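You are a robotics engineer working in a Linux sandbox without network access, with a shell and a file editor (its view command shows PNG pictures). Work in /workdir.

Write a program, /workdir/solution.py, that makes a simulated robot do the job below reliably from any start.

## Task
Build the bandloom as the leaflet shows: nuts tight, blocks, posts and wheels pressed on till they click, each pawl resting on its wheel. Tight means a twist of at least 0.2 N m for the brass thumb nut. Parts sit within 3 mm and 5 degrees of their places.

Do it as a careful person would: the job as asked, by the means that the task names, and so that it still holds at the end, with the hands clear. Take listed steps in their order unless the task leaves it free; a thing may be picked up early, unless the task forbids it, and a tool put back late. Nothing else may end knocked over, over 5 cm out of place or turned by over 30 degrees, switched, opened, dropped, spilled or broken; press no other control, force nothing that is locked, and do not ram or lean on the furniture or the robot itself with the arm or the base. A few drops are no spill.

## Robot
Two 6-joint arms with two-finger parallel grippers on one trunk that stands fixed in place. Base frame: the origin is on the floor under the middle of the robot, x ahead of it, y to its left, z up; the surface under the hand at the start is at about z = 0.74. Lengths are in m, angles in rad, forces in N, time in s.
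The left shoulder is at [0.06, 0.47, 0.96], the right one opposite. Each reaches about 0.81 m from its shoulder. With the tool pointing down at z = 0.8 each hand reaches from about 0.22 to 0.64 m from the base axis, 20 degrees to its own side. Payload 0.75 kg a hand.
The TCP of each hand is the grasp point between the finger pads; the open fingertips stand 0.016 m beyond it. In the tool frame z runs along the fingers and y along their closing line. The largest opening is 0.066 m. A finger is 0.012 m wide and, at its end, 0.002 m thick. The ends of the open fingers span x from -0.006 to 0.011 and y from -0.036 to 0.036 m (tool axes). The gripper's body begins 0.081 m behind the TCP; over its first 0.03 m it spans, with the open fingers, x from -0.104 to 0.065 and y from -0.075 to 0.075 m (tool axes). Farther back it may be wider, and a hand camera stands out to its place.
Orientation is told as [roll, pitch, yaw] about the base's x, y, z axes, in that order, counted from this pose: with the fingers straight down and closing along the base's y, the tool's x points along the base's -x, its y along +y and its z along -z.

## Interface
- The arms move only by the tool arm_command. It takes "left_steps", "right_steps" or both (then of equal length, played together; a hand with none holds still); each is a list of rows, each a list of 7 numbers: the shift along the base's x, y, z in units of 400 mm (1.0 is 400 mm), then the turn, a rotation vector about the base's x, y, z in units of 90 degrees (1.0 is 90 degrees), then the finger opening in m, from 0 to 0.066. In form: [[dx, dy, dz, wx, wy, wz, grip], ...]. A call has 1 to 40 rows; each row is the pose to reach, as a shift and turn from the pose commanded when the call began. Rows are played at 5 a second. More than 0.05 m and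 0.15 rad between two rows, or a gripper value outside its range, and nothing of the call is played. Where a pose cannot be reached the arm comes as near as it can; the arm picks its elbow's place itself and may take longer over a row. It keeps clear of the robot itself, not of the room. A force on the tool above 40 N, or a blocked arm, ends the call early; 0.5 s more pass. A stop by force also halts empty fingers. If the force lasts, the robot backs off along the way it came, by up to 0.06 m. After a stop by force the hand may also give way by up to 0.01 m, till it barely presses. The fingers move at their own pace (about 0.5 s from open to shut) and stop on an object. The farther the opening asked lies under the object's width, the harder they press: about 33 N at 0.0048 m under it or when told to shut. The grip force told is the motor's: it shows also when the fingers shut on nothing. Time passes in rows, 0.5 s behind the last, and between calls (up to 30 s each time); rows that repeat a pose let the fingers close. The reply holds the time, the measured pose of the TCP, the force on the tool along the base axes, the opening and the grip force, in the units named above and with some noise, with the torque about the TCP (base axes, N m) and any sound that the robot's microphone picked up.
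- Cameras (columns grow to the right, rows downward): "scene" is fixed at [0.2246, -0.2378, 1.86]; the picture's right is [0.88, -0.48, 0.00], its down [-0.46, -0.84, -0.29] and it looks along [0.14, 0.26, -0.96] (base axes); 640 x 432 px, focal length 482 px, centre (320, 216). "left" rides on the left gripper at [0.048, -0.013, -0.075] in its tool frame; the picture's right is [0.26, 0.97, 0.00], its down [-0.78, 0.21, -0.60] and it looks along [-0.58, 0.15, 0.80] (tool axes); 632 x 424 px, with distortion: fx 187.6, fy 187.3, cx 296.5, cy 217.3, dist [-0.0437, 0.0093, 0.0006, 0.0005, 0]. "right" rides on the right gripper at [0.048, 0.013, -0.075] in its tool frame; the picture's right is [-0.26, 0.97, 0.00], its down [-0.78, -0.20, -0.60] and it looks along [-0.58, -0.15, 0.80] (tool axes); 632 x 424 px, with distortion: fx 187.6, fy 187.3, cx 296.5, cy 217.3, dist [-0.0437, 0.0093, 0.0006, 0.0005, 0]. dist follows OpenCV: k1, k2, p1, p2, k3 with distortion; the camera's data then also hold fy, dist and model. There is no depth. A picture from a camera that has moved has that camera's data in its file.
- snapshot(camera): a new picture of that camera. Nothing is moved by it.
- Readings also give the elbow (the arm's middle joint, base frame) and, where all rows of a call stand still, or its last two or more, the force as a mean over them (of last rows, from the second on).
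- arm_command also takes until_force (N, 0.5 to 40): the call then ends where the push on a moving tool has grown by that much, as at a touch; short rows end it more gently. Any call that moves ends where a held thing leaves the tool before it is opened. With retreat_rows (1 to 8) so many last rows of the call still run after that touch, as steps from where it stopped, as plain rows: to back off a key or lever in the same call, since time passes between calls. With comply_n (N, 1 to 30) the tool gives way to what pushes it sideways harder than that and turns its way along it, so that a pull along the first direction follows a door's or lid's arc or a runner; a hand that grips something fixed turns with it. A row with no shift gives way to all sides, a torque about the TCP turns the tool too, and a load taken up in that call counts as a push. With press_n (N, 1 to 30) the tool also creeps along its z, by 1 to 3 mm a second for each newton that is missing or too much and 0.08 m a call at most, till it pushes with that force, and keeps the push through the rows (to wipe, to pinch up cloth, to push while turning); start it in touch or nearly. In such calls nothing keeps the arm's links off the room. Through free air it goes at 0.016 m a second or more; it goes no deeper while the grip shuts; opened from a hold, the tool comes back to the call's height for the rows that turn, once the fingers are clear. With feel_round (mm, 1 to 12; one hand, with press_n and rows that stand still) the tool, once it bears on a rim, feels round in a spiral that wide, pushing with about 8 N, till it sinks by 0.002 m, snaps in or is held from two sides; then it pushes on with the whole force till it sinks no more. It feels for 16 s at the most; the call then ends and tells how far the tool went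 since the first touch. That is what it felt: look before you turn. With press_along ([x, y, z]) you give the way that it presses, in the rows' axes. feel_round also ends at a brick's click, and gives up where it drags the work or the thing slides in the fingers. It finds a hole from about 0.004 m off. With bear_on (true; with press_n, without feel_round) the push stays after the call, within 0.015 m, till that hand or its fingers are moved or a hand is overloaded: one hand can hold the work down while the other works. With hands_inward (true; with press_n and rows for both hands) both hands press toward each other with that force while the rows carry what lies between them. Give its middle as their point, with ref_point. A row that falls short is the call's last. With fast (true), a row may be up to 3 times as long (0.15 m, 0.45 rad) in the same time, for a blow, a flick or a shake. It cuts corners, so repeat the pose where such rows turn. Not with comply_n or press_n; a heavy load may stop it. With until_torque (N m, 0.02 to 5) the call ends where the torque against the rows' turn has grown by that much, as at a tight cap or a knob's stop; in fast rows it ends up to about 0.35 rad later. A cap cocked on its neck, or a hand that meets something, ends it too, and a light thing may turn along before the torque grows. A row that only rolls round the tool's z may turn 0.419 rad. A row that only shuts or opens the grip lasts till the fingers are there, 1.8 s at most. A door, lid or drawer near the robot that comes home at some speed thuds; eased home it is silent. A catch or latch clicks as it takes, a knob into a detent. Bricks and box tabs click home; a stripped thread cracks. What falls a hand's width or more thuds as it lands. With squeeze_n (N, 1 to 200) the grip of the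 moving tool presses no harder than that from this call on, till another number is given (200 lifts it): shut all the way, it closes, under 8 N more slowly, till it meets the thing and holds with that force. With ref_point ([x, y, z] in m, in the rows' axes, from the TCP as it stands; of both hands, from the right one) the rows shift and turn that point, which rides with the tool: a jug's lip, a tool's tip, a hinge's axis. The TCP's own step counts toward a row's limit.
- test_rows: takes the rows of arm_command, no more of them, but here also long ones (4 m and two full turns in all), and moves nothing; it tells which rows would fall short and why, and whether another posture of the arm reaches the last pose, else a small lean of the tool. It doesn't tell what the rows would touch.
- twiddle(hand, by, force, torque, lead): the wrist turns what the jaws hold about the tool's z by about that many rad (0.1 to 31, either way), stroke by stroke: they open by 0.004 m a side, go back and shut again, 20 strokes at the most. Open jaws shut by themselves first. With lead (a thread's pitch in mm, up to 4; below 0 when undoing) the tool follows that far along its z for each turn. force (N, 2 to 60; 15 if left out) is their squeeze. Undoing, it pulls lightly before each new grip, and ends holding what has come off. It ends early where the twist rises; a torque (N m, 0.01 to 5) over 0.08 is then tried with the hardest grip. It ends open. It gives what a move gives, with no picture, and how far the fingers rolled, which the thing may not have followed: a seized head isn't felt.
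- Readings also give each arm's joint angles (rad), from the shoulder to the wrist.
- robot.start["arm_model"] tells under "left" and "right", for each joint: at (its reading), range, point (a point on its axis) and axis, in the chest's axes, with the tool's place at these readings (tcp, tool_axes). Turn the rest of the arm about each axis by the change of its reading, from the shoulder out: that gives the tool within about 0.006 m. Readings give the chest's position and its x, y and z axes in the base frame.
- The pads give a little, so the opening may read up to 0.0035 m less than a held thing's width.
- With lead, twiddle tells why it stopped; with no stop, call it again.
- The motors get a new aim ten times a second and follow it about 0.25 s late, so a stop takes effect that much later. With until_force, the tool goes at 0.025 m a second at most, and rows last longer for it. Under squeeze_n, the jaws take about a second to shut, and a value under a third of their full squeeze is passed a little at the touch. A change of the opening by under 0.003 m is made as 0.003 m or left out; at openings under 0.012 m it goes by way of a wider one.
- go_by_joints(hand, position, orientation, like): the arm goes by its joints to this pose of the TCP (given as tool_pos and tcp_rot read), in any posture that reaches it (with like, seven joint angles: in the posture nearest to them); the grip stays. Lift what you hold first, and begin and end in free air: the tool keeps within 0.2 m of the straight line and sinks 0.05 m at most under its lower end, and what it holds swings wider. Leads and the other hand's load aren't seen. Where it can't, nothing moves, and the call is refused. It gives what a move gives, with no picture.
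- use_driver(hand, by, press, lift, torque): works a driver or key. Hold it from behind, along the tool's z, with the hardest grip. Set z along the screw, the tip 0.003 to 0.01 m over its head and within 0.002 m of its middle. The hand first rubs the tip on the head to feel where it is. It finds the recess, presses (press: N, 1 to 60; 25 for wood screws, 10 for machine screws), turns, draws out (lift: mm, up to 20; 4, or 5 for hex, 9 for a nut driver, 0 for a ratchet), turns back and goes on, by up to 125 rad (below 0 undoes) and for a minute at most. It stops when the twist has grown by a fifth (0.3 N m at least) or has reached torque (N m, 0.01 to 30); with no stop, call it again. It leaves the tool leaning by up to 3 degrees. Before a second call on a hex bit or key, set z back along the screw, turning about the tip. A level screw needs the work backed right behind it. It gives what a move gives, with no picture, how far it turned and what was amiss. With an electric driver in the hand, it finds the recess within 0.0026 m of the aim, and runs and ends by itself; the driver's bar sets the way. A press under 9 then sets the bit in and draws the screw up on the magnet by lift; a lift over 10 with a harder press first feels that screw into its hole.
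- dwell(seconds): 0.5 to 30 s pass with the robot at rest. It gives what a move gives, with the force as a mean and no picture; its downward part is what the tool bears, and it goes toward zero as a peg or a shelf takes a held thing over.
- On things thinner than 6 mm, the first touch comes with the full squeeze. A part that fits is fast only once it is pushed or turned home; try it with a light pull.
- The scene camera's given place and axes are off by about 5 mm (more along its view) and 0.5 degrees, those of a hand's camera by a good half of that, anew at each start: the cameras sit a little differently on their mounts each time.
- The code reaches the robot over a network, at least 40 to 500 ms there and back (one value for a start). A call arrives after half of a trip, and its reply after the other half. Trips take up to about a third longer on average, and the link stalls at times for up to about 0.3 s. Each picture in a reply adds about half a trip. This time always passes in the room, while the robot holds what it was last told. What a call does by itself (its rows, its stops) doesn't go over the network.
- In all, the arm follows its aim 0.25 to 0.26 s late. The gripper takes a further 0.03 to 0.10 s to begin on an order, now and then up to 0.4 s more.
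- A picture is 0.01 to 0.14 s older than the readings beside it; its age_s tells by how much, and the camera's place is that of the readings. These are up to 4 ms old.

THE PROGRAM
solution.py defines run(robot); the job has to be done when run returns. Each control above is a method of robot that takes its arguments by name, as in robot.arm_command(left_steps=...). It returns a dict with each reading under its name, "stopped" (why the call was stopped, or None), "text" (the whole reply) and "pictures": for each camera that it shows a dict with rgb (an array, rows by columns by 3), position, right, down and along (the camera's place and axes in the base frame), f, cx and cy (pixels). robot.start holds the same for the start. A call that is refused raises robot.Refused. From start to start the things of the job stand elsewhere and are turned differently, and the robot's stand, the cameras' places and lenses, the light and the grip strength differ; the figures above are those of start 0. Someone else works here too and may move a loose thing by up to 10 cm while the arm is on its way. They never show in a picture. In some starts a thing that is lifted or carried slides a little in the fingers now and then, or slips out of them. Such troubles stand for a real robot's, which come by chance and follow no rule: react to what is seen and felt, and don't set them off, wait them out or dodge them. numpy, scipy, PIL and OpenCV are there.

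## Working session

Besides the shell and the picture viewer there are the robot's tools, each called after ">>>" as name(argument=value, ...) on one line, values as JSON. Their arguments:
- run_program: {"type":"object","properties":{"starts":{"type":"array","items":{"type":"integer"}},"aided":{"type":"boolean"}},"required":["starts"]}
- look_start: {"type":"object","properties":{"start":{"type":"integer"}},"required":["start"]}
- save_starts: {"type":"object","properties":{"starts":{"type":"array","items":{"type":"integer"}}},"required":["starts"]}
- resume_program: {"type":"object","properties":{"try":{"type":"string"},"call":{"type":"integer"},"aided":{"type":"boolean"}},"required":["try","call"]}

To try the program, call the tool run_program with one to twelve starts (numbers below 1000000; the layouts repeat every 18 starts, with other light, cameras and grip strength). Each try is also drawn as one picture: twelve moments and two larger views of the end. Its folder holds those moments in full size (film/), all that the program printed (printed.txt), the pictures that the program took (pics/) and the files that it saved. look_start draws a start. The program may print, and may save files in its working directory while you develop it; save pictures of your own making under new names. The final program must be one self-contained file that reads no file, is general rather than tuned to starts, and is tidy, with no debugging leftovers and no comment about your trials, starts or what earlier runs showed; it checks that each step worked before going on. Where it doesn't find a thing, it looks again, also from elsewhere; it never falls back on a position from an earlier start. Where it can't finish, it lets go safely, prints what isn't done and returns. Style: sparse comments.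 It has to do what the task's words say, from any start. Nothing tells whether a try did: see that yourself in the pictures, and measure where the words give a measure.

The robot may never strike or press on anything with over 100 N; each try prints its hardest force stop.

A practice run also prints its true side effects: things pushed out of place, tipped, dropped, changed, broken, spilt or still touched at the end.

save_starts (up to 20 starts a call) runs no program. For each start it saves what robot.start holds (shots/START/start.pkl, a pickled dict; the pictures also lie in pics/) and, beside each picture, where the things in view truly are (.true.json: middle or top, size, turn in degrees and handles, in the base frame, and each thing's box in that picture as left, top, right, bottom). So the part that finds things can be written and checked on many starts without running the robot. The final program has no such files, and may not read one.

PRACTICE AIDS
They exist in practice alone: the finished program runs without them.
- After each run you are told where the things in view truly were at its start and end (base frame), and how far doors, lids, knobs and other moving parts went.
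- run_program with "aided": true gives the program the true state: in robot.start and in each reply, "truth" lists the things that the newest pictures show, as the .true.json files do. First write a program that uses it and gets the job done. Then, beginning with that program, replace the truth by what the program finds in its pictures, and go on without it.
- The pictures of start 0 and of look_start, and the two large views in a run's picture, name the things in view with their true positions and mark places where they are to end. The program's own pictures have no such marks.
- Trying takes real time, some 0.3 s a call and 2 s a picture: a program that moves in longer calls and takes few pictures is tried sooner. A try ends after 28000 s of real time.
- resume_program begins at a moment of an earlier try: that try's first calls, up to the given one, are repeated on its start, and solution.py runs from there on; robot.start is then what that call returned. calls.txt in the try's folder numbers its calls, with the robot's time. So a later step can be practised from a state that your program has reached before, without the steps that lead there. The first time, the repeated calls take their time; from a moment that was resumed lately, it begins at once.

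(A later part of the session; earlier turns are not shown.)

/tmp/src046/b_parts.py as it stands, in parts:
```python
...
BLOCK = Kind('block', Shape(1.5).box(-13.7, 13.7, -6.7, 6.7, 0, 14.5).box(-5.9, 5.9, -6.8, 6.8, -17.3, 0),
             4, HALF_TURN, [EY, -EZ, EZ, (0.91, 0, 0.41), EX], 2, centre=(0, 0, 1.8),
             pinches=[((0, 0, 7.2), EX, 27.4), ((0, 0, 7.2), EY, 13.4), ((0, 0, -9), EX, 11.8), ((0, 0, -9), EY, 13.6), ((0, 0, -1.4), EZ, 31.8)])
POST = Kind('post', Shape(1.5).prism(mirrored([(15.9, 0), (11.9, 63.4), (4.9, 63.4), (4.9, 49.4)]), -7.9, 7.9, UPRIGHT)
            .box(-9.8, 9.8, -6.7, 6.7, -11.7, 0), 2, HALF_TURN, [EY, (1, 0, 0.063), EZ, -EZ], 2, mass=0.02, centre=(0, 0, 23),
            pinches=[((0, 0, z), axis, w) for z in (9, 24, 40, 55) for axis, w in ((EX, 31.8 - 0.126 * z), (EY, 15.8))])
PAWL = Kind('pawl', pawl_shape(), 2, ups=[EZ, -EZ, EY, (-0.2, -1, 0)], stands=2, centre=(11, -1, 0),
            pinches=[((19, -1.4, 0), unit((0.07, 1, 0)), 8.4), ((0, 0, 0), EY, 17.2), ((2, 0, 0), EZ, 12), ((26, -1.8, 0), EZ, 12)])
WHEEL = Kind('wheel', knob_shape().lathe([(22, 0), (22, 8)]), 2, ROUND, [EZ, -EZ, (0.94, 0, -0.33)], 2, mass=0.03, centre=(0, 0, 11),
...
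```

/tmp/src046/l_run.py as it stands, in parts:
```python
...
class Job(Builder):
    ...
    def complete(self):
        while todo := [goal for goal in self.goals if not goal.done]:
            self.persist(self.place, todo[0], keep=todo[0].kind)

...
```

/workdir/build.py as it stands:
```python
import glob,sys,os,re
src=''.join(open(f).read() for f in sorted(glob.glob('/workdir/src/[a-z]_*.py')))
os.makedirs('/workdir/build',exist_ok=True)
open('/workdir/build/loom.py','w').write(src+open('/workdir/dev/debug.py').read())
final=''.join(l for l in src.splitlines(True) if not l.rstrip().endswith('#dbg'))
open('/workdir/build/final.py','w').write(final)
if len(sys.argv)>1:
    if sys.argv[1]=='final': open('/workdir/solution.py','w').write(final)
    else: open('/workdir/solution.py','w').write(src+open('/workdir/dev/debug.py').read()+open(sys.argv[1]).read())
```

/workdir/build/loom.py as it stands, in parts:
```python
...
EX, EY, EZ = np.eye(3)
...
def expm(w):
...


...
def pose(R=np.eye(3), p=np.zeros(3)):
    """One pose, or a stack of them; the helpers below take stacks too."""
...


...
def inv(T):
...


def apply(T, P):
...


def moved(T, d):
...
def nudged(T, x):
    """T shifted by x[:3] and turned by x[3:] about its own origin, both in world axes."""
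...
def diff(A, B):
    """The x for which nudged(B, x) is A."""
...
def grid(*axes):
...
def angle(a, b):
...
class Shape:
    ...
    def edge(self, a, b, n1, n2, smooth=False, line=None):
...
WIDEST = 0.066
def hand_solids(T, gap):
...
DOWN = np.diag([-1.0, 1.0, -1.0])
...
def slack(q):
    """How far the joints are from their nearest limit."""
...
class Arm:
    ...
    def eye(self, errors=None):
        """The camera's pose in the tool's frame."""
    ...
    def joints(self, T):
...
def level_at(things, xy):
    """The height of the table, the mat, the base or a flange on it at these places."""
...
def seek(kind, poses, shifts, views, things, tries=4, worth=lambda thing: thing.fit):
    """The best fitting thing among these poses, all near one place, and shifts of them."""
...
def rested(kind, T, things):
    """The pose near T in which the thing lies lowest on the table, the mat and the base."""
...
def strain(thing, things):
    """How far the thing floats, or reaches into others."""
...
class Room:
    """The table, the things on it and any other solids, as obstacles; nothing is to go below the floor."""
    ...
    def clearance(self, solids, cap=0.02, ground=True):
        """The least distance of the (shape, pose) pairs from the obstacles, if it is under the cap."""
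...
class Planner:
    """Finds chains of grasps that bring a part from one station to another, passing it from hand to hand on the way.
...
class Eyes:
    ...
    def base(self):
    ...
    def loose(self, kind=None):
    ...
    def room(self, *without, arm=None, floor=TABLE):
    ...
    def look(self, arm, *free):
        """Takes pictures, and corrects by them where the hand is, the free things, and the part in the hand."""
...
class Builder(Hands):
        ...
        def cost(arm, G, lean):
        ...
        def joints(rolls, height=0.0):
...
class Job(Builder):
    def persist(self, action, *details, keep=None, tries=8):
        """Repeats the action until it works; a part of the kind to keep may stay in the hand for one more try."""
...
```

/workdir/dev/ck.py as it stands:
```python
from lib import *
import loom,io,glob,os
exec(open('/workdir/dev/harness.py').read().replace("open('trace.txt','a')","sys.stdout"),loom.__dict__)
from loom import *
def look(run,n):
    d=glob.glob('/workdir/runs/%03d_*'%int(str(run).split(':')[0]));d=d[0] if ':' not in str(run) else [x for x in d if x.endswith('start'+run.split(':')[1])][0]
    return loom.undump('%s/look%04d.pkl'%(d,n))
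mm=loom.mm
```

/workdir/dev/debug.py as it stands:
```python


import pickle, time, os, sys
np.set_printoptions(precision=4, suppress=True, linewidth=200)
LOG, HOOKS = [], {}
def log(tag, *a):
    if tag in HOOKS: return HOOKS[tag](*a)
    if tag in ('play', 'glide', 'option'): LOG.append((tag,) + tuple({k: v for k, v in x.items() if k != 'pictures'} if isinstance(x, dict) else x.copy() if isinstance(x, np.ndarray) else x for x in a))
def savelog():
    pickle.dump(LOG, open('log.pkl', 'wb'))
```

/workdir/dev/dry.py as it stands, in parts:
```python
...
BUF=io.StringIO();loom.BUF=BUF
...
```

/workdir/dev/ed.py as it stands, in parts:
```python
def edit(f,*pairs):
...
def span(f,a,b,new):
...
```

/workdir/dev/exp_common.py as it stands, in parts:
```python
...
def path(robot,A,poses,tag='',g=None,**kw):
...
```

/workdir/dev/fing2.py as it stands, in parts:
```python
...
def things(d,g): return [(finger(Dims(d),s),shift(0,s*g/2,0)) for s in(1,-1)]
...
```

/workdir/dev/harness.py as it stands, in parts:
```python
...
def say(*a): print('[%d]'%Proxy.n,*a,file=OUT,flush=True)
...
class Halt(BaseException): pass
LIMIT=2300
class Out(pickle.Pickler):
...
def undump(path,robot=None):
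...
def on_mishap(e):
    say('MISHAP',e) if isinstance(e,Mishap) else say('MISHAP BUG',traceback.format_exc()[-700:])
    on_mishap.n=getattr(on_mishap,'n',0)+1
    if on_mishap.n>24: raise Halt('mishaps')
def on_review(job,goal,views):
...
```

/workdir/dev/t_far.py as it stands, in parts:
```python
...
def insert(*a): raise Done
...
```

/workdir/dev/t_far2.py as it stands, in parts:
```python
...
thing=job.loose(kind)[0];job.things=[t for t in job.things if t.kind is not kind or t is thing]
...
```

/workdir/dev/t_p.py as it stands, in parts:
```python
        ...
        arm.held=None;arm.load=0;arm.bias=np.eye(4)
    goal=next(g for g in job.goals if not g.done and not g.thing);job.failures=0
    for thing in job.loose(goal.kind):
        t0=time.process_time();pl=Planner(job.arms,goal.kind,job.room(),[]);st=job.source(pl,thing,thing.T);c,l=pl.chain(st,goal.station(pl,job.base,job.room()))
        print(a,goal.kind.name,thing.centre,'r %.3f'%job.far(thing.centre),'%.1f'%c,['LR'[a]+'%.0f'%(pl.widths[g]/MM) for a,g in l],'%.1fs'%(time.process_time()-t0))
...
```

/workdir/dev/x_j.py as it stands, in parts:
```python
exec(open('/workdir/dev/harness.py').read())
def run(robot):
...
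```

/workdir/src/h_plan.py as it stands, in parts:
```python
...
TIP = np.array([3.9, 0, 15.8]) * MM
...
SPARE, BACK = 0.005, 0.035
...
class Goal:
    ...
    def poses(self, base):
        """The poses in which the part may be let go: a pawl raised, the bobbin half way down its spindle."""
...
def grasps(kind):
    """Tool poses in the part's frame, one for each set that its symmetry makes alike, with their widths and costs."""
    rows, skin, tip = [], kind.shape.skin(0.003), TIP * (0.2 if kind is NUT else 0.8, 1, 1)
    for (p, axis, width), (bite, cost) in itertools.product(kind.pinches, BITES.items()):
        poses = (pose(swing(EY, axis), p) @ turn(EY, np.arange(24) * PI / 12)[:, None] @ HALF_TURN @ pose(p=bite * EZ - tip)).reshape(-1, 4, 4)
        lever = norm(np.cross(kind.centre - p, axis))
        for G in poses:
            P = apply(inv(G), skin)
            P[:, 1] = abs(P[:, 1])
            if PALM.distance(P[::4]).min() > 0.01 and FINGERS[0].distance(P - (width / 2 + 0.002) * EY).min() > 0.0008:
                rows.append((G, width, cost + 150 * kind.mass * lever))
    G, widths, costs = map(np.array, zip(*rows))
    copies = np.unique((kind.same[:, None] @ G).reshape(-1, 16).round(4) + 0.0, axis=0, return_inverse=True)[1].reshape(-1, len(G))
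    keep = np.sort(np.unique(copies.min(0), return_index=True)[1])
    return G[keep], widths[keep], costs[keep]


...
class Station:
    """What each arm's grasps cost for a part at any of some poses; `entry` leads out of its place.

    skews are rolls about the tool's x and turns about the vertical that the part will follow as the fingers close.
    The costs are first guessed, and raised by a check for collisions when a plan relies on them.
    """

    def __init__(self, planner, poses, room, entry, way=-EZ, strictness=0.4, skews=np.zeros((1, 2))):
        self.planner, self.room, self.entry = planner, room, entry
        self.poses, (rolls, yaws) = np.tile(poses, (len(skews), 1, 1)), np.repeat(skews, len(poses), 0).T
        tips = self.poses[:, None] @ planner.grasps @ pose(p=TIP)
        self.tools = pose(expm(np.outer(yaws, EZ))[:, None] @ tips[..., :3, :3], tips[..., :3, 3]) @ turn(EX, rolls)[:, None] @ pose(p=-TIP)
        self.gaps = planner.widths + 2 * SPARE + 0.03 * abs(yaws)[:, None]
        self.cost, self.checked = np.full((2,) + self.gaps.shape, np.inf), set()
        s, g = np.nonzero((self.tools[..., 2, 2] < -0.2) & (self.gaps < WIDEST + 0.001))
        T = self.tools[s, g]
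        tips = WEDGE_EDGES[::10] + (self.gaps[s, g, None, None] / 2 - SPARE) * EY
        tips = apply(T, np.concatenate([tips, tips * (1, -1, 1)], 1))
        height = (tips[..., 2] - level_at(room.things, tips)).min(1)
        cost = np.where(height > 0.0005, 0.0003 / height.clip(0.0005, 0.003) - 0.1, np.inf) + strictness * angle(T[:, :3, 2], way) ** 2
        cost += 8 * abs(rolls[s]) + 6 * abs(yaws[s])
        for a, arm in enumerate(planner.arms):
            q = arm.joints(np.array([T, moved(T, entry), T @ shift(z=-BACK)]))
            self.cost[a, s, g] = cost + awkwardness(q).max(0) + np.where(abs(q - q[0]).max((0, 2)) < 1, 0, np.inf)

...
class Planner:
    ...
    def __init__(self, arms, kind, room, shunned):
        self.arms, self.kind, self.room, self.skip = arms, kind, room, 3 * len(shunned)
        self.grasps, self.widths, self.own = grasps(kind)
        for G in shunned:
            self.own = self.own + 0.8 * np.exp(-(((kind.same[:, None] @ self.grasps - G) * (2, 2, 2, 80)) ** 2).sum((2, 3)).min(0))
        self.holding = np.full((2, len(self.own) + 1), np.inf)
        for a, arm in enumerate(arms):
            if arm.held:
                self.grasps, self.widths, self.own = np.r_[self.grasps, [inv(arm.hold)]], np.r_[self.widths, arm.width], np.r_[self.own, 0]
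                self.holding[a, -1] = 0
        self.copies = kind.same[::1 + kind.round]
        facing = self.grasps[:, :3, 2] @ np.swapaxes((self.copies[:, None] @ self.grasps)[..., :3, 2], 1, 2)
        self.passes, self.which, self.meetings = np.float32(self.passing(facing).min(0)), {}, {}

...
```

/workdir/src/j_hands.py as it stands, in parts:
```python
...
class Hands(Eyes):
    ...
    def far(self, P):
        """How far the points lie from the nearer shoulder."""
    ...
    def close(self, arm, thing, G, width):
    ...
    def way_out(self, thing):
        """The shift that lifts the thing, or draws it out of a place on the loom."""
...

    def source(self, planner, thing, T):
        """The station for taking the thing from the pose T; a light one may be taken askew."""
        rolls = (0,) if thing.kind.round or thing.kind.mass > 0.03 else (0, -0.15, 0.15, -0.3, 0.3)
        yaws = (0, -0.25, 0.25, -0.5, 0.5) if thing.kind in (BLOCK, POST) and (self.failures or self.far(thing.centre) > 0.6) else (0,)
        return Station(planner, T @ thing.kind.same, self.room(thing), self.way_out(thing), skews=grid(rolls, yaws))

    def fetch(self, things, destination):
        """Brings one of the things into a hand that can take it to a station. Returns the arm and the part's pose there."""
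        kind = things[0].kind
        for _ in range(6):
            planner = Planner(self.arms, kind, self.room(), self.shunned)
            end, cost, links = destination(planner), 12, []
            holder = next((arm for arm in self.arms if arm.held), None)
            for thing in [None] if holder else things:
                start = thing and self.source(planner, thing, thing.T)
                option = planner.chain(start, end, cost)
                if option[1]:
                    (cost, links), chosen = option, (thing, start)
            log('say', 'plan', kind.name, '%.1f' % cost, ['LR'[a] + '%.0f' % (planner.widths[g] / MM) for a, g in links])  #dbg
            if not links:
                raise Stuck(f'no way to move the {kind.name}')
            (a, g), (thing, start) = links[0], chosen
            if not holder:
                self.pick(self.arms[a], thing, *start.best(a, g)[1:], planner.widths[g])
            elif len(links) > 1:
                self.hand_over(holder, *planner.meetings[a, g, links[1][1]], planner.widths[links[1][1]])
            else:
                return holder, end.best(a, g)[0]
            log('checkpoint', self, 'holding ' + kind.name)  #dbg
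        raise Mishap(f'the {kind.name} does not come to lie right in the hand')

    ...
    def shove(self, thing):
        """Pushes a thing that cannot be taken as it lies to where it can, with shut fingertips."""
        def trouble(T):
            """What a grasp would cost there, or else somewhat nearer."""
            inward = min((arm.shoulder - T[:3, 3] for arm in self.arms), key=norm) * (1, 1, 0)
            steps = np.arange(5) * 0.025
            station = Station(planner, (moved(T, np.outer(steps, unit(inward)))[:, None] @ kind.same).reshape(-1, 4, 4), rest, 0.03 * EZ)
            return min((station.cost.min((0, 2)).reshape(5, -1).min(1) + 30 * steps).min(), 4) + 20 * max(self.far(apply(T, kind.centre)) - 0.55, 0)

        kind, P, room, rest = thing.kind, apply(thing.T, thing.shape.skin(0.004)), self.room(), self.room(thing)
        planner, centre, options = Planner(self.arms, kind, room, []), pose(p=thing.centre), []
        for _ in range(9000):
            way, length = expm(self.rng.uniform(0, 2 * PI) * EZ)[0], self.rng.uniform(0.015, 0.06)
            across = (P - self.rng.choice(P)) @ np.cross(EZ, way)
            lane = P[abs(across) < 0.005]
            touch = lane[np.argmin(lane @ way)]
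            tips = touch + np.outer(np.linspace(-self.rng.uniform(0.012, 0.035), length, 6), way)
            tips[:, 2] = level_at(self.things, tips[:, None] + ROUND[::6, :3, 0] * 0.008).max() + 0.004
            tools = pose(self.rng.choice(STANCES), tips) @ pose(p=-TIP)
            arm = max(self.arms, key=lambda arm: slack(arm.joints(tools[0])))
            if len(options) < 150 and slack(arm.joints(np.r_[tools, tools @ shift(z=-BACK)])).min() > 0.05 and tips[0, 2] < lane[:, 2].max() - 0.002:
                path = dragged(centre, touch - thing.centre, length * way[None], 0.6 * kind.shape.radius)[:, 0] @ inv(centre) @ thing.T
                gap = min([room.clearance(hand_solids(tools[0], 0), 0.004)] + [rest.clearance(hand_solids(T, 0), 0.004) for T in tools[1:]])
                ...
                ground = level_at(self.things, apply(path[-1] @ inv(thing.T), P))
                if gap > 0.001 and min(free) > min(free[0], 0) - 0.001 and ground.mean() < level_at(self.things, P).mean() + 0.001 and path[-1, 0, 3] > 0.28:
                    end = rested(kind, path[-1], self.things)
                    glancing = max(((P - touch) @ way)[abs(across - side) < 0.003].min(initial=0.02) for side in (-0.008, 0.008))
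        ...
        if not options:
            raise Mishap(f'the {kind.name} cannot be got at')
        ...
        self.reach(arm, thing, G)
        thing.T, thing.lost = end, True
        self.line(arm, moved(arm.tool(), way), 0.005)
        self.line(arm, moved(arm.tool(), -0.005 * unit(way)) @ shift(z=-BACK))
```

View /tmp/a.png

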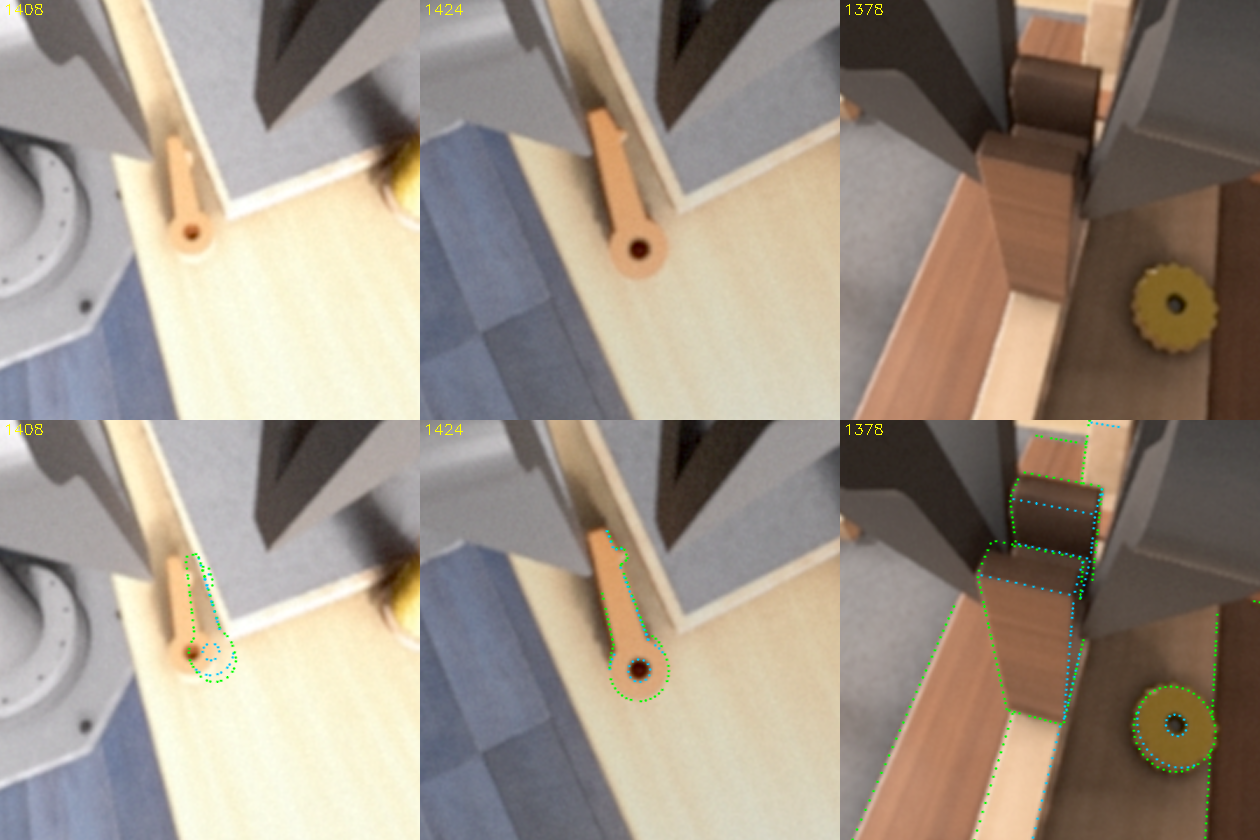

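```bash
cd /workdir; cat > /tmp/e3.py <<'E'
import sys;sys.path.insert(0,'dev')
from ed import *
edit('src/b_parts.py','((2, 0, 0), EZ, 12), ((26, -1.8, 0), EZ, 12)])','((2, 0, 0), EZ, 12), ((26, -1.8, 0), EZ, 12),\n                     ((16.5, -1, 0), EX, 50.3)])')
edit('src/h_plan.py','cost + 150 * kind.mass * lever))','cost + 150 * kind.mass * lever + 1.5 * (width > 0.05)))',
'skews=np.zeros((1, 2))','skews=np.zeros((1, 3))','(rolls, yaws) = ','(rolls, yaws, rises) = ',
'tips = self.poses[:, None] @ planner.grasps @ pose(p=TIP)','tips = moved(self.poses, np.outer(rises, EZ))[:, None] @ planner.grasps @ pose(p=TIP)',
'self.gaps = planner.widths + 2 * SPARE + 0.03 * abs(yaws)[:, None]','self.gaps = planner.widths + 2 * SPARE + 0.04 * abs(yaws)[:, None]',
'8 * abs(rolls[s]) + 6 * abs(yaws[s])','8 * abs(rolls[s]) + 5 * abs(yaws[s]) + 400 * rises[s]',
"skews are rolls about the tool's x and turns about the vertical that the part will follow as the fingers close.","A skew is a roll about the tool's x and a turn about the vertical, which the part follows as the fingers close, and a rise.")
span('src/j_hands.py','    def source(self','    def fetch(self','''    def source(self, planner, thing):
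        """The station for taking the thing; a light one may be taken askew, and at need a small one by its upper edge."""
        kind, at_need = thing.kind, bool(self.failures or self.far(thing.centre) > 0.6)
        rolls = (0,) if kind.round or kind.mass > 0.03 else (0, -0.15, 0.15, -0.3, 0.3)
        yaws = (0, -0.25, 0.25, -0.5, 0.5, -0.7, 0.7) if at_need and kind in (BLOCK, POST) else (0,)
        rises = (0, 0.003) if at_need and kind.shape.radius < 0.06 else (0,)
        return Station(planner, thing.T @ kind.same, self.room(thing), self.way_out(thing), skews=grid(rolls, yaws, rises))

''')
edit('src/j_hands.py','self.source(planner, thing, thing.T)','self.source(planner, thing)')
E
python /tmp/e3.py; python build.py dev/x_j.py; cd dev; sed -i 's/job.source(pl,thing,thing.T)/job.source(pl,thing)/; s/job.failures=0/job.failures=int(os.environ.get("F",0))/' t_p.py t_far2.py; python t_p.py 46:53:1378 46:54:1333 46:50:1408 46:50:1424; F=1 python t_p.py 46:50:1424; export OMP_NUM_THREADS=1; (X0=.1 timeout 500 python t_far.py post 17 24 > /tmp/o1 2>&1 & timeout 500 python t_far.py pawl 14 30 > /tmp/o2 2>&1; wait); cat /tmp/o1 /tmp/o2
```

```text
46:53:1378 post [ 0.682  -0.2322  0.7515] r 0.666 inf [] 2.5s
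46:54:1333 post [ 0.67   -0.3279  0.7543] r 0.626 5.9 ['R29', 'L16'] 0.5s
   start cost 3.27 gap 0.058775999999999995 skew idx 6 [array([ 0.4745, -0.0899,  0.8994])]
46:50:1408 pawl [ 0.3107 -0.3367  0.7444] r 0.284 inf [] 0.1s
46:50:1424 pawl [ 0.3037 -0.3353  0.7451] r 0.278 7.0 ['R50', 'L12'] 0.7s
   start cost 0.37 gap 0.0603 skew idx 0 [array([ 0.4596, -0.0693,  0.8664])]
46:50:1424 pawl [ 0.3037 -0.3353  0.7451] r 0.278 7.0 ['R50', 'L12'] 2.9s
   start cost 0.37 gap 0.0603 skew idx 0 [array([ 0.4596, -0.0693,  0.8664])]
3 FAIL 148 -121 r 0.699 [ 1.   0.  -0.1] 58s ['no way', 'the po', 'the po', 'the po', 'the po', 'the po', 'the po', 'the po', 'the po', 'the po']
post 23 of 24
3 ok -37 -121 r 0.589 [ 0.  0. -1.] 6s ['no way', 'no way']
7 FAIL 154 -201 r 0.685 [0. 0. 1.] 49s ['no way', 'the pa', 'the pa', 'the pa', 'the pa', 'the pa', 'the pa', 'the pa', 'the pa', 'the pa']
12 ok 67 -148 r 0.646 [0. 0. 1.] 8s ['no way', 'S0.63', 'no way']
13 FAIL 64 -122 r 0.660 [-0.3  0.1  1. ] 63s ['no way', 'the pa', 'S0.67', 'no way', 'the pa', 'the pa', 'the pa', 'the pa', 'the pa', 'the pa', 'the pa']
26 FAIL 99 -141 r 0.674 [ 0.  0. -1.] 46s ['no way', 'S0.69', 'no way', 'S0.70', 'no way', 'the pa', 'the pa', 'the pa', 'the pa', 'the pa', 'the pa', 'the pa']
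pawl 27 of 30
```

```bash
cd /workdir/dev; cat > t_p2.py <<'E'
from z import *
run,s,n=sys.argv[1].split(':');job,v=look(run+':'+s,int(n))
for arm in job.arms:
    if arm.held: t=arm.held;t.in_hand=False;g=next(g for g in job.goals if not g.done);g.done=True;t.T=job.base.T@g.T;job.loom.append(t)
    arm.held=None;arm.load=0;arm.bias=np.eye(4)
goal=next(g for g in job.goals if not g.done and not g.thing);thing=job.loose(goal.kind)[0];job.failures=1
print(thing.T.round(3),'in mat',mm(apply(inv(job.things[0].T),thing.centre)),'strain',mm(strain(thing,job.things)))
pl=Planner(job.arms,goal.kind,job.room(),[]);st=job.source(pl,thing);print(np.isfinite(st.cost).sum())
room=st.room;rim=Room(job.things[:1])
for i in np.argsort(st.cost.ravel())[:14]:
    a,s,g=np.unravel_index(i,st.cost.shape)
    if not np.isfinite(st.cost[a,s,g]): break
    T=st.tools[s,g];h=hand_solids(T,st.gaps[s,g]);c=st.cost[a,s,g];hs=hand_solids(T,pl.widths[g])
    print('%.2f'%c,s//2,'w',mm(pl.widths[g],0),'gap',mm(st.gaps[s,g],0),'tilt %.2f'%angle(T[:3,2],-EZ),'tip',mm(apply(T,TIP),0),'open',mm(room.clearance(h[1:],.01,False)),'rim',mm(rim.clearance(h[1:],.01,False)),'shut',mm(room.clearance(hs[1:],.01,False)),'palm',mm(room.clearance(h[:1],.02)),'slack %.2f'%slack(job.arms[a].joints(T)))
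E
python t_p2.py 46:53:1378; grep -h "plan post\|MISHAP\|shove" ../runs/*_start35/trace.txt | cut -c1-80 | tail
```

```text
[[ 0.907  0.35   0.234  0.677]
 [ 0.23   0.054 -0.972 -0.21 ]
 [-0.353  0.935 -0.032  0.752]
 [ 0.     0.     0.     1.   ]] in mat 190.8 -427.3 3.5 strain 1.3
40
3.21 15 w 16 gap 26 tilt 1.06 tip 681 -219 754 open -7.5 rim -2.4 shut -8.0 palm -19.9 slack 0.13
3.23 29 w 16 gap 26 tilt 1.06 tip 681 -218 754 open -8.3 rim -2.4 shut -7.9 palm -19.7 slack 0.14
4.08 43 w 16 gap 26 tilt 0.92 tip 681 -219 754 open -7.0 rim -2.2 shut -5.3 palm -3.0 slack 0.15
4.10 43 w 16 gap 26 tilt 0.92 tip 684 -234 754 open -7.3 rim -1.7 shut -4.8 palm -3.5 slack 0.16
4.17 43 w 16 gap 26 tilt 0.92 tip 688 -250 753 open -2.3 rim 0.8 shut 0.3 palm -4.0 slack 0.17
4.23 43 w 16 gap 26 tilt 0.92 tip 683 -220 753 open -7.3 rim -2.4 shut -5.6 palm -4.1 slack 0.14
4.23 57 w 16 gap 26 tilt 0.98 tip 680 -217 755 open -2.0 rim -2.0 shut 2.6 palm -4.4 slack 0.13
4.34 57 w 16 gap 26 tilt 0.98 tip 683 -231 754 open 0.6 rim 0.6 shut 3.1 palm -4.9 slack 0.13
4.38 43 w 16 gap 26 tilt 0.92 tip 691 -264 753 open 3.4 rim 7.2 shut 5.7 palm -4.5 slack 0.14
4.42 43 w 16 gap 26 tilt 0.92 tip 687 -234 753 open -7.7 rim -2.0 shut -5.1 palm -4.5 slack 0.15
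4.58 57 w 16 gap 26 tilt 0.98 tip 682 -215 754 open -2.3 rim -2.3 shut 2.3 palm -5.3 slack 0.12
4.77 43 w 16 gap 26 tilt 0.95 tip 688 -250 753 open -8.0 rim -1.7 shut -5.5 palm -9.3 slack 0.05
4.97 43 w 16 gap 26 tilt 0.95 tip 684 -235 754 open -7.7 rim -2.1 shut -5.8 palm -8.8 slack 0.03
6.49 52 w 29 gap 67 tilt 0.77 tip 681 -231 751 open -1.4 rim 8.5 shut 3.1 palm -1.9 slack 0.08
[81] plan post 0.1 ['R27']
[228] MISHAP the nut is not in its place
[467] MISHAP no way to move the nut
[476] MISHAP the nut cannot be got at
[477] MISHAP the nut cannot be got at
[478] MISHAP the nut cannot be got at
[479] MISHAP the nut cannot be got at
[480] MISHAP the nut cannot be got at
[481] MISHAP the nut cannot be got at
[482] MISHAP the nut cannot be got at
```

```bash
cd /workdir/dev; cat > t_p3.py <<'E'
# replay the pick of the next part from a logged state, kinematically, with noisy shoves
from dry import *
mm=loom.mm
run,s,n=sys.argv[1].split(':');rng=np.random.default_rng(0)
shove0=Builder.shove
def shove(s,t):
    T=t.T;shove0(s,t);f=rng.uniform(.3,1.1);x=diff(t.T,T);kind=t.kind;c=pose(p=apply(T,kind.centre));d=t.centre-c[:3,3]
    t.T=rested(kind,nudged(c,np.r_[d*rng.uniform(.7,1.1),0,0,x[5]*f])@inv(c)@T,s.things);loom.say('now at',t.centre,'r %.3f'%s.far(t.centre))
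Builder.shove=shove
class Done(BaseException): pass
def insert(*a): raise Done
Builder.insert=insert
for rep in range(int(sys.argv[2])):
    job,v=loom.undump(glob.glob('/workdir/runs/%03d_start%s/look%04d.pkl'%(int(run),s,int(n)))[0]);job.rng=np.random.default_rng(rep);BUF.truncate(0);BUF.seek(0);fails=[]
    for arm in job.arms:
        if arm.held: t=arm.held;t.in_hand=False;g=next(g for g in job.goals if not g.done);g.done=True;t.T=job.base.T@g.T;job.loom.append(t)
        arm.held=None;arm.load=0;arm.bias=np.eye(4);arm.gap=WIDEST;arm.q=arm.joints(pose(expm(-1.1*arm.sign*EZ)@DOWN,(.18,.23*arm.sign,1)));arm.stopped=None;arm.adrift=0
    goal=next(g for g in job.goals if not g.done and not g.thing);t0=time.process_time()
    try: job.persist(job.place,goal,keep=goal.kind,tries=8)
    except Done: print('ok %.0fs'%(time.process_time()-t0))
    except Mishap: print('FAIL')
    print('\n'.join(l[:110] for l in BUF.getvalue().splitlines() if not any(w in l for w in ('MISHAP no','12.0 []','seen','close','aside ['))))
E
python t_p3.py 46:53:1378 3
```

```text
Traceback (most recent call last):
  File "/workdir/build/loom.py", line 2716, in persist
    return action(*details)
  File "/workdir/build/loom.py", line 2560, in place
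    self.inspect(goal, None if goal.thing else self.put_in(goal))
                                               ~~~~~~~~~~~^^^^^^
  File "/workdir/build/loom.py", line 2498, in put_in
    arm, T = self.fetch(self.held or near or self.loose(goal.kind), lambda planner: goal.station(planner, self.base, self.room(*near)))
             ~~~~~~~~~~^^^^^^^^^^^^^^^^^^^^^^^^^^^^^^^^^^^^^^^^^^^^^^^^^^^^^^^^^^^^^^^^^^^^^^^^^^^^^^^^^^^^^^^^^^^^^^^^^^^^^^^^^^^^^^^^
  File "/workdir/build/loom.py", line 2254, in fetch
    raise Stuck(f'no way to move the {kind.name}')
loom.Stuck: no way to move the post

During handling of the above exception, another exception occurred:

Traceback (most recent call last):
  File "/workdir/dev/t_p3.py", line 19, in <module>
    try: job.persist(job.place,goal,keep=goal.kind,tries=8)
         ~~~~~~~~~~~^^^^^^^^^^^^^^^^^^^^^^^^^^^^^^^^^^^^^^^
  File "/workdir/build/loom.py", line 2720, in persist
    log('mishap', error)  #dbg
    ~~~^^^^^^^^^^^^^^^^^
  File "/workdir/build/loom.py", line 2781, in log
    if tag in HOOKS: return HOOKS[tag](*a)
                            ~~~~~~~~~~^^^^
  File "/workdir/dev/dry.py", line 57, in <lambda>
    loom.HOOKS['mishap']=lambda e:(fails.append(str(e) if isinstance(e,Mishap) else loom.traceback.format_exc()[-300:]),loom.say('MISHAP',e))
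                                   ^^^^^
NameError: name 'fails' is not defined
```

```bash
cd /workdir/dev; sed -i 's/^mm=loom.mm/mm=loom.mm;import dry;dry.fails=[]/' t_p3.py; python t_p3.py 46:53:1378 3 2>&1 | tail -50
```

```text
ok 14s
[0] plan post 8.6 ['R27']
[0] MISHAP the post is not where it was
[0] plan post 8.6 ['R27']
[0] MISHAP the post is not where it was
[0] plan post 8.6 ['R27']
[0] MISHAP the post is not where it was
[0] plan post 10.7 ['R27', 'L31']
[0] plan post 2.6 ['R27', 'L31']
[0] plan post 0.1 ['L31']
[0] plan post 4.4 ['L27', 'R16', 'L16']
[0] plan post 4.2 ['L27', 'R16', 'L16']
[0] plan post 2.1 ['R16', 'L16']
[0] plan post 0.0 ['L16']
ok 11s
[0] plan post 8.6 ['R27']
[0] MISHAP the post is not where it was
[0] plan post 8.6 ['R27']
[0] MISHAP the post is not where it was
[0] plan post 8.6 ['R27']
[0] MISHAP the post is not where it was
[0] plan post 10.7 ['R27', 'L31']
[0] plan post 2.6 ['R27', 'L31']
[0] plan post 0.1 ['L31']
[0] plan post 4.4 ['L27', 'R16', 'L16']
[0] plan post 4.2 ['L27', 'R16', 'L16']
[0] plan post 2.1 ['R16', 'L16']
[0] plan post 0.0 ['L16']
ok 12s
[0] plan post 8.6 ['R27']
[0] MISHAP the post is not where it was
[0] plan post 8.6 ['R27']
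[0] MISHAP the post is not where it was
[0] plan post 8.6 ['R27']
[0] MISHAP the post is not where it was
[0] plan post 10.7 ['R27', 'L31']
[0] plan post 2.6 ['R27', 'L31']
[0] plan post 0.1 ['L31']
[0] plan post 4.4 ['L27', 'R16', 'L16']
[0] plan post 4.2 ['L27', 'R16', 'L16']
[0] plan post 2.1 ['R16', 'L16']
[0] plan post 0.0 ['L16']
```

```bash
cd /workdir; cat > /tmp/e4.py <<'E'
import sys;sys.path.insert(0,'dev')
from ed import *
edit('src/h_plan.py','''        for G in shunned:
            self.own = self.own + 0.8 *''','''        for G in shunned[-6:]:
            self.own = self.own + 1.2 *''')
edit('src/j_hands.py','''                if gap > 0.001 and min(free) > min(free[0], 0) - 0.001 and ground.mean() < level_at(self.things, P).mean() + 0.001 and path[-1, 0, 3] > 0.28:
''','''                if gap > 0.001 and min(free) > min(free[0], 0) - 0.001 and ground.mean() < level_at(self.things, P).mean() + 0.001 and safe(path[-1]):
''','''        kind, P, room, rest = thing.kind, apply''','''        def safe(T):
            """Whether it comes no nearer to the table's edge than is well."""
            before, after = (apply(inv(self.things[0].T) @ U, kind.centre) for U in (thing.T, T))
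            return (after > np.minimum(before - 0.003, (-0.15, -0.5, -1))).all() and after[1] < max(before[1], 0.63)

        kind, P, room, rest = thing.kind, apply''','''        thing.T, thing.lost = end, True
''','''        thing.T, thing.lost, self.shunned = end, True, []
''')
edit('src/l_run.py','self.persist(self.place, todo[0], keep=todo[0].kind)','self.persist(self.place, todo[0], keep=todo[0].kind, tries=16)')
edit('dev/harness.py','LIMIT=2300','LIMIT=3000','on_mishap.n>24','on_mishap.n>36')
E
python /tmp/e4.py; python build.py dev/x_j.py; dev/seg.sh 46 57 215 290 110 | grep -v "orient\|seen"; grep -H -B4 "no way for the" runs/04[56]*/trace.txt | grep -v "checkpoint" | cut -c6-140; grep "checkpoint" runs/046_start53/trace.txt | tail -3;  grep "checkpoint" runs/046_start50/trace.txt | sed -n '/placed pawl/p'; grep "checkpoint" runs/046_start57/trace.txt | grep "placed wheel\|placed block"
```

```text
[216] hold -2.1 -0.3 1.4 8.2 -40.9 -8.0 fit 0.67
[216] plan nut 5.6 ['L24', 'R14', 'L25']
[218] hold 0.6 -0.2 -1.1 -4.4 -4.6 4.0 fit 0.67
[220] across fit 0.64
[223] close right nut miss -0.8 0.2 0.2 0.2 -4.2 -1.4 gap 13.7 14.0 33.7
[227] hold 3.4 0.4 -3.5 35.9 -0.4 10.4 fit 0.72
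[227] plan nut 9.4 ['R14', 'L25', 'R14', 'L25']
[229] hold -0.1 0.3 0.3 -20.9 -0.2 -1.5 fit 0.70
[231] across fit 0.60
[237] close left nut miss 0.4 -0.2 -0.1 1.7 4.1 2.9 gap 25.8 25.0 33.6
[241] hold 1.1 -0.7 -4.7 15.0 17.1 -3.7 fit 0.61
[241] plan nut 5.6 ['L26', 'R14', 'L25']
[243] hold -0.5 0.5 1.1 -17.0 -3.2 5.0 fit 0.63
[246] across fit 0.63
[249] close right nut miss -0.7 -0.2 0.5 -4.3 -3.1 -1.6 gap 13.7 14.0 33.5
[253] hold 3.5 0.6 -2.0 -5.0 -0.1 12.4 fit 0.74
[253] plan nut 8.6 ['R14', 'L25', 'R14', 'L25']
[255] hold -0.1 -0.1 0.1 3.2 0.0 4.8 fit 0.74
[257] across fit 0.57
[260] close left nut miss 0.2 -0.1 -0.5 1.8 4.5 1.6 gap 24.1 25.0 32.9
[264] hold 1.3 -0.9 -4.6 14.3 25.2 -4.0 fit 0.63
[264] plan nut 5.9 ['L24', 'R14', 'L25']
[266] hold 0.0 0.5 0.4 -27.1 18.4 8.4 fit 0.60
[269] across fit 0.64
[272] close right nut miss -0.5 0.2 -0.0 0.5 -5.0 -3.5 gap 13.7 14.0 32.9
[276] hold 1.9 0.6 -0.8 -27.9 0.2 -9.7 fit 0.75
[276] MISHAP the nut does not come to lie right in the hand
[278] loom fit 0.74 0.74 0.8 -1.3 0.1 -0.0 0.3 -0.3
[278] plan nut 3.2 ['R14', 'L25']
[281] hold 0.3 0.0 -0.4 -1.2 0.2 6.2 fit 0.68
[283] across fit 0.57
[287] close left nut miss -0.2 0.9 -0.1 -2.7 -0.7 1.7 gap 24.1 25.0 32.9
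046_start53/trace.txt-[1069]   loom 0 0.00
046_start53/trace.txt-[1069]   hold 0.9 -0.1 0.6 -1.3 30.4 -1.8 fit 0.68
046_start53/trace.txt-[1069] plan wheel 0.7 ['L31']
046_start53/trace.txt:[1069] MISHAP no way for the left arm
046_start53/trace.txt-[1071]   loom fit 0.72 0.72 -1.5 2.6 0.0 -0.1 0.0 -2.0
046_start53/trace.txt-[1071] plan wheel 1.4 ['L31']
046_start53/trace.txt:[1071] MISHAP no way for the left arm

046_start57/trace.txt-[641]   hold -0.3 0.1 -0.7 -1.9 -9.3 5.5 fit 0.69
046_start57/trace.txt-[641] plan brace 2.7 ['R11', 'L11']
046_start57/trace.txt-[643]   hold -0.7 0.7 -2.5 3.4 -13.8 -6.5 fit 0.63
046_start57/trace.txt:[643] MISHAP no way for the left arm
[1363] == checkpoint 1362 holding post cpu 147
[1384] == checkpoint 1384 inserted post cpu 149
[1386] == checkpoint 1386 placed post cpu 149
[1395] == checkpoint 1395 placed pawl cpu 175
[848] == checkpoint 848 placed block cpu 116
[900] == checkpoint 900 placed block cpu 119
[940] == checkpoint 940 placed block cpu 122
[1076] == checkpoint 1076 placed block cpu 143
[1148] == checkpoint 1148 placed wheel cpu 151
[1224] == checkpoint 1224 placed wheel cpu 162
```

```bash
cd /workdir/dev; export OMP_NUM_THREADS=1; (timeout 570 python dry.py 0 1 2 3 4 5 6 7 8 > /tmp/o1 2>&1 & timeout 570 python dry.py 9 10 11 12 13 14 15 16 17 > /tmp/o2 2>&1; wait); cat /tmp/o1 /tmp/o2 | cut -c1-260
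```

```text
0 45s 906 7445 240 base [0.449 0.109] -97 str 3.8 site 5 closes 37 oor 0 []
1 34s 883 7120 231 base [0.481 0.207] -89 str 1.1 site 5 closes 34 oor 0 []
2 47s 925 7879 248 base [0.497 0.172] -97 str 4.1 site 6 closes 39 oor 0 []
3 33s 861 6933 221 base [0.473 0.214] -95 str 0.3 site 3 closes 32 oor 0 []
4 40s 890 7521 234 base [0.445 0.171] -97 str 0.4 site 5 closes 35 oor 0 []
5 37s 882 7142 231 base [0.426 0.094] -90 str 2.6 site 5 closes 34 oor 0 []
6 38s 880 7167 229 base [0.453 0.211] -92 str 0.0 site 4 closes 34 oor 0 []
7 39s 884 7270 230 base [0.484 0.201] -109 str 0.5 site 3 closes 35 oor 0 []
8 35s 868 7025 224 base [0.482 0.211] -95 str 0.7 site 3 closes 33 oor 0 ['no way to move the block']
9 40s 873 7127 227 base [0.482 0.197] -6 str 6.0 site 4 closes 34 oor 0 []
10 37s 912 7694 241 base [0.481 0.215] -95 str 0.5 site 4 closes 38 oor 0 []
11 43s 901 7403 239 base [0.435 0.107] -92 str 3.1 site 6 closes 36 oor 0 []
12 41s 897 7424 234 base [0.476 0.194] -110 str 0.4 site 2 closes 37 oor 0 []
13 31s 860 6858 221 base [0.497 0.215] -95 str 1.4 site 3 closes 32 oor 0 []
14 44s 882 7092 231 base [0.434 0.107] -92 str 3.0 site 5 closes 34 oor 0 []
15 41s 896 7460 235 base [0.467 0.222] -97 str 0.0 site 4 closes 36 oor 0 []
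16 36s 891 7563 231 base [0.46  0.221] -97 str 0.0 site 5 closes 35 oor 0 ['^^^^^^^^^^^^^^^^^^^^^^^^^^^^^^^^^^^^^^^^^^^^^^^^^^^^^^^^^^^^^^^^^^^\n  File "/workdir/build/loom.py", line 1879, in tour\n    seen += worth[i] * views[-1].open_to(spots, [t.solid for t
17 32s 890 7413 235 base [0.471 0.204] 175 str 0.7 site 3 closes 36 oor 0 ['no way to move the post', 'no way to move the post']
```

```bash
cd /workdir/dev; grep -B4 -A8 MISHAP /tmp/dry16.txt | cut -c1-130 | head -30;  grep -B1 -A4 MISHAP /tmp/dry8.txt | cut -c1-130; grep -h "plan" /tmp/dry[0-9].txt /tmp/dry1[0-7].txt | grep -c "R50"; grep -A3 MISHAP /tmp/dry17.txt | cut -c1-120
```

```text
[0]   tap -0.0 -0.0 15.0 -0.0 0.0 0.0 [ 0.  -0.1  0.2]
[0]   tap -0.0 -0.0 7.0 -0.0 0.0 0.0 [ 0.  -0.1  0.2]
[0]   tap -0.0 -0.0 -1.0 -0.0 0.0 0.0 [ 0.  -0.1  0.2]
[0]   in -0.0 -0.0 -1.0 -0.0 0.0 0.0
[0] MISHAP 'NoneType' object has no attribute 'open_to'
[0] MISHAP 'NoneType' object has no attribute 'open_to'
[0] MISHAP 'NoneType' object has no attribute 'open_to'
[0] MISHAP 'NoneType' object has no attribute 'open_to'
[0] MISHAP 'NoneType' object has no attribute 'open_to'
[0] FAIL 'NoneType' object has no attribute 'open_to'
[0] plan nut 0.4 ['L25']
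[0]   seen 0.0 0.0 0.0 0.0 0.0 0.0 fit 1.00
[0]   seen 0.0 0.0 0.0 0.0 0.0 0.0 fit 1.00
[0]   close left nut miss 0.0 0.0 -0.0 -0.0 0.0 0.0 gap 25.0 25.0 0.2
[0] plan nut 0.3 ['L25']
[0]   watch 135 7.1 ('-101 -220 62', 'lean 1.16')
[0]   posted
[0] plan block 12.0 []
[0] MISHAP no way to move the block
[0] plan block 5.9 ['R12', 'L13']
[0]   seen 0.0 0.0 0.0 0.0 0.0 0.0 fit 1.00
[0]   seen 0.0 0.0 0.0 0.0 0.0 0.0 fit 1.00
[0]   close right block miss -0.0 -0.0 -0.0 0.0 -0.0 0.0 gap 11.8 11.8 0.1
10
[0] MISHAP no way to move the post
[0] plan post 12.0 []
[0] aside [ 0.5048 -0.2952  0.    ] 24 24 33 42 28 18 18 18 28 43 33 24 [1.09 1.09 1.   0.88 1.05 1.15 1.15 1.15 1.05 0.
[0] plan post 7.5 ['R27']
--
[0] MISHAP no way to move the post
[0] plan post 2.2 ['R31', 'L16']
[0]   seen 0.0 0.0 0.0 0.0 0.0 0.0 fit 1.00
[0]   seen 0.0 0.0 0.0 0.0 0.0 0.0 fit 1.00
```

```bash
cd /workdir; python build.py dev/x_j.py; (cd dev; python undef.py); rm -rf /tmp/src047; cp -r src /tmp/src047
```

```text
undefined set() unused set() set() lines 2736
```

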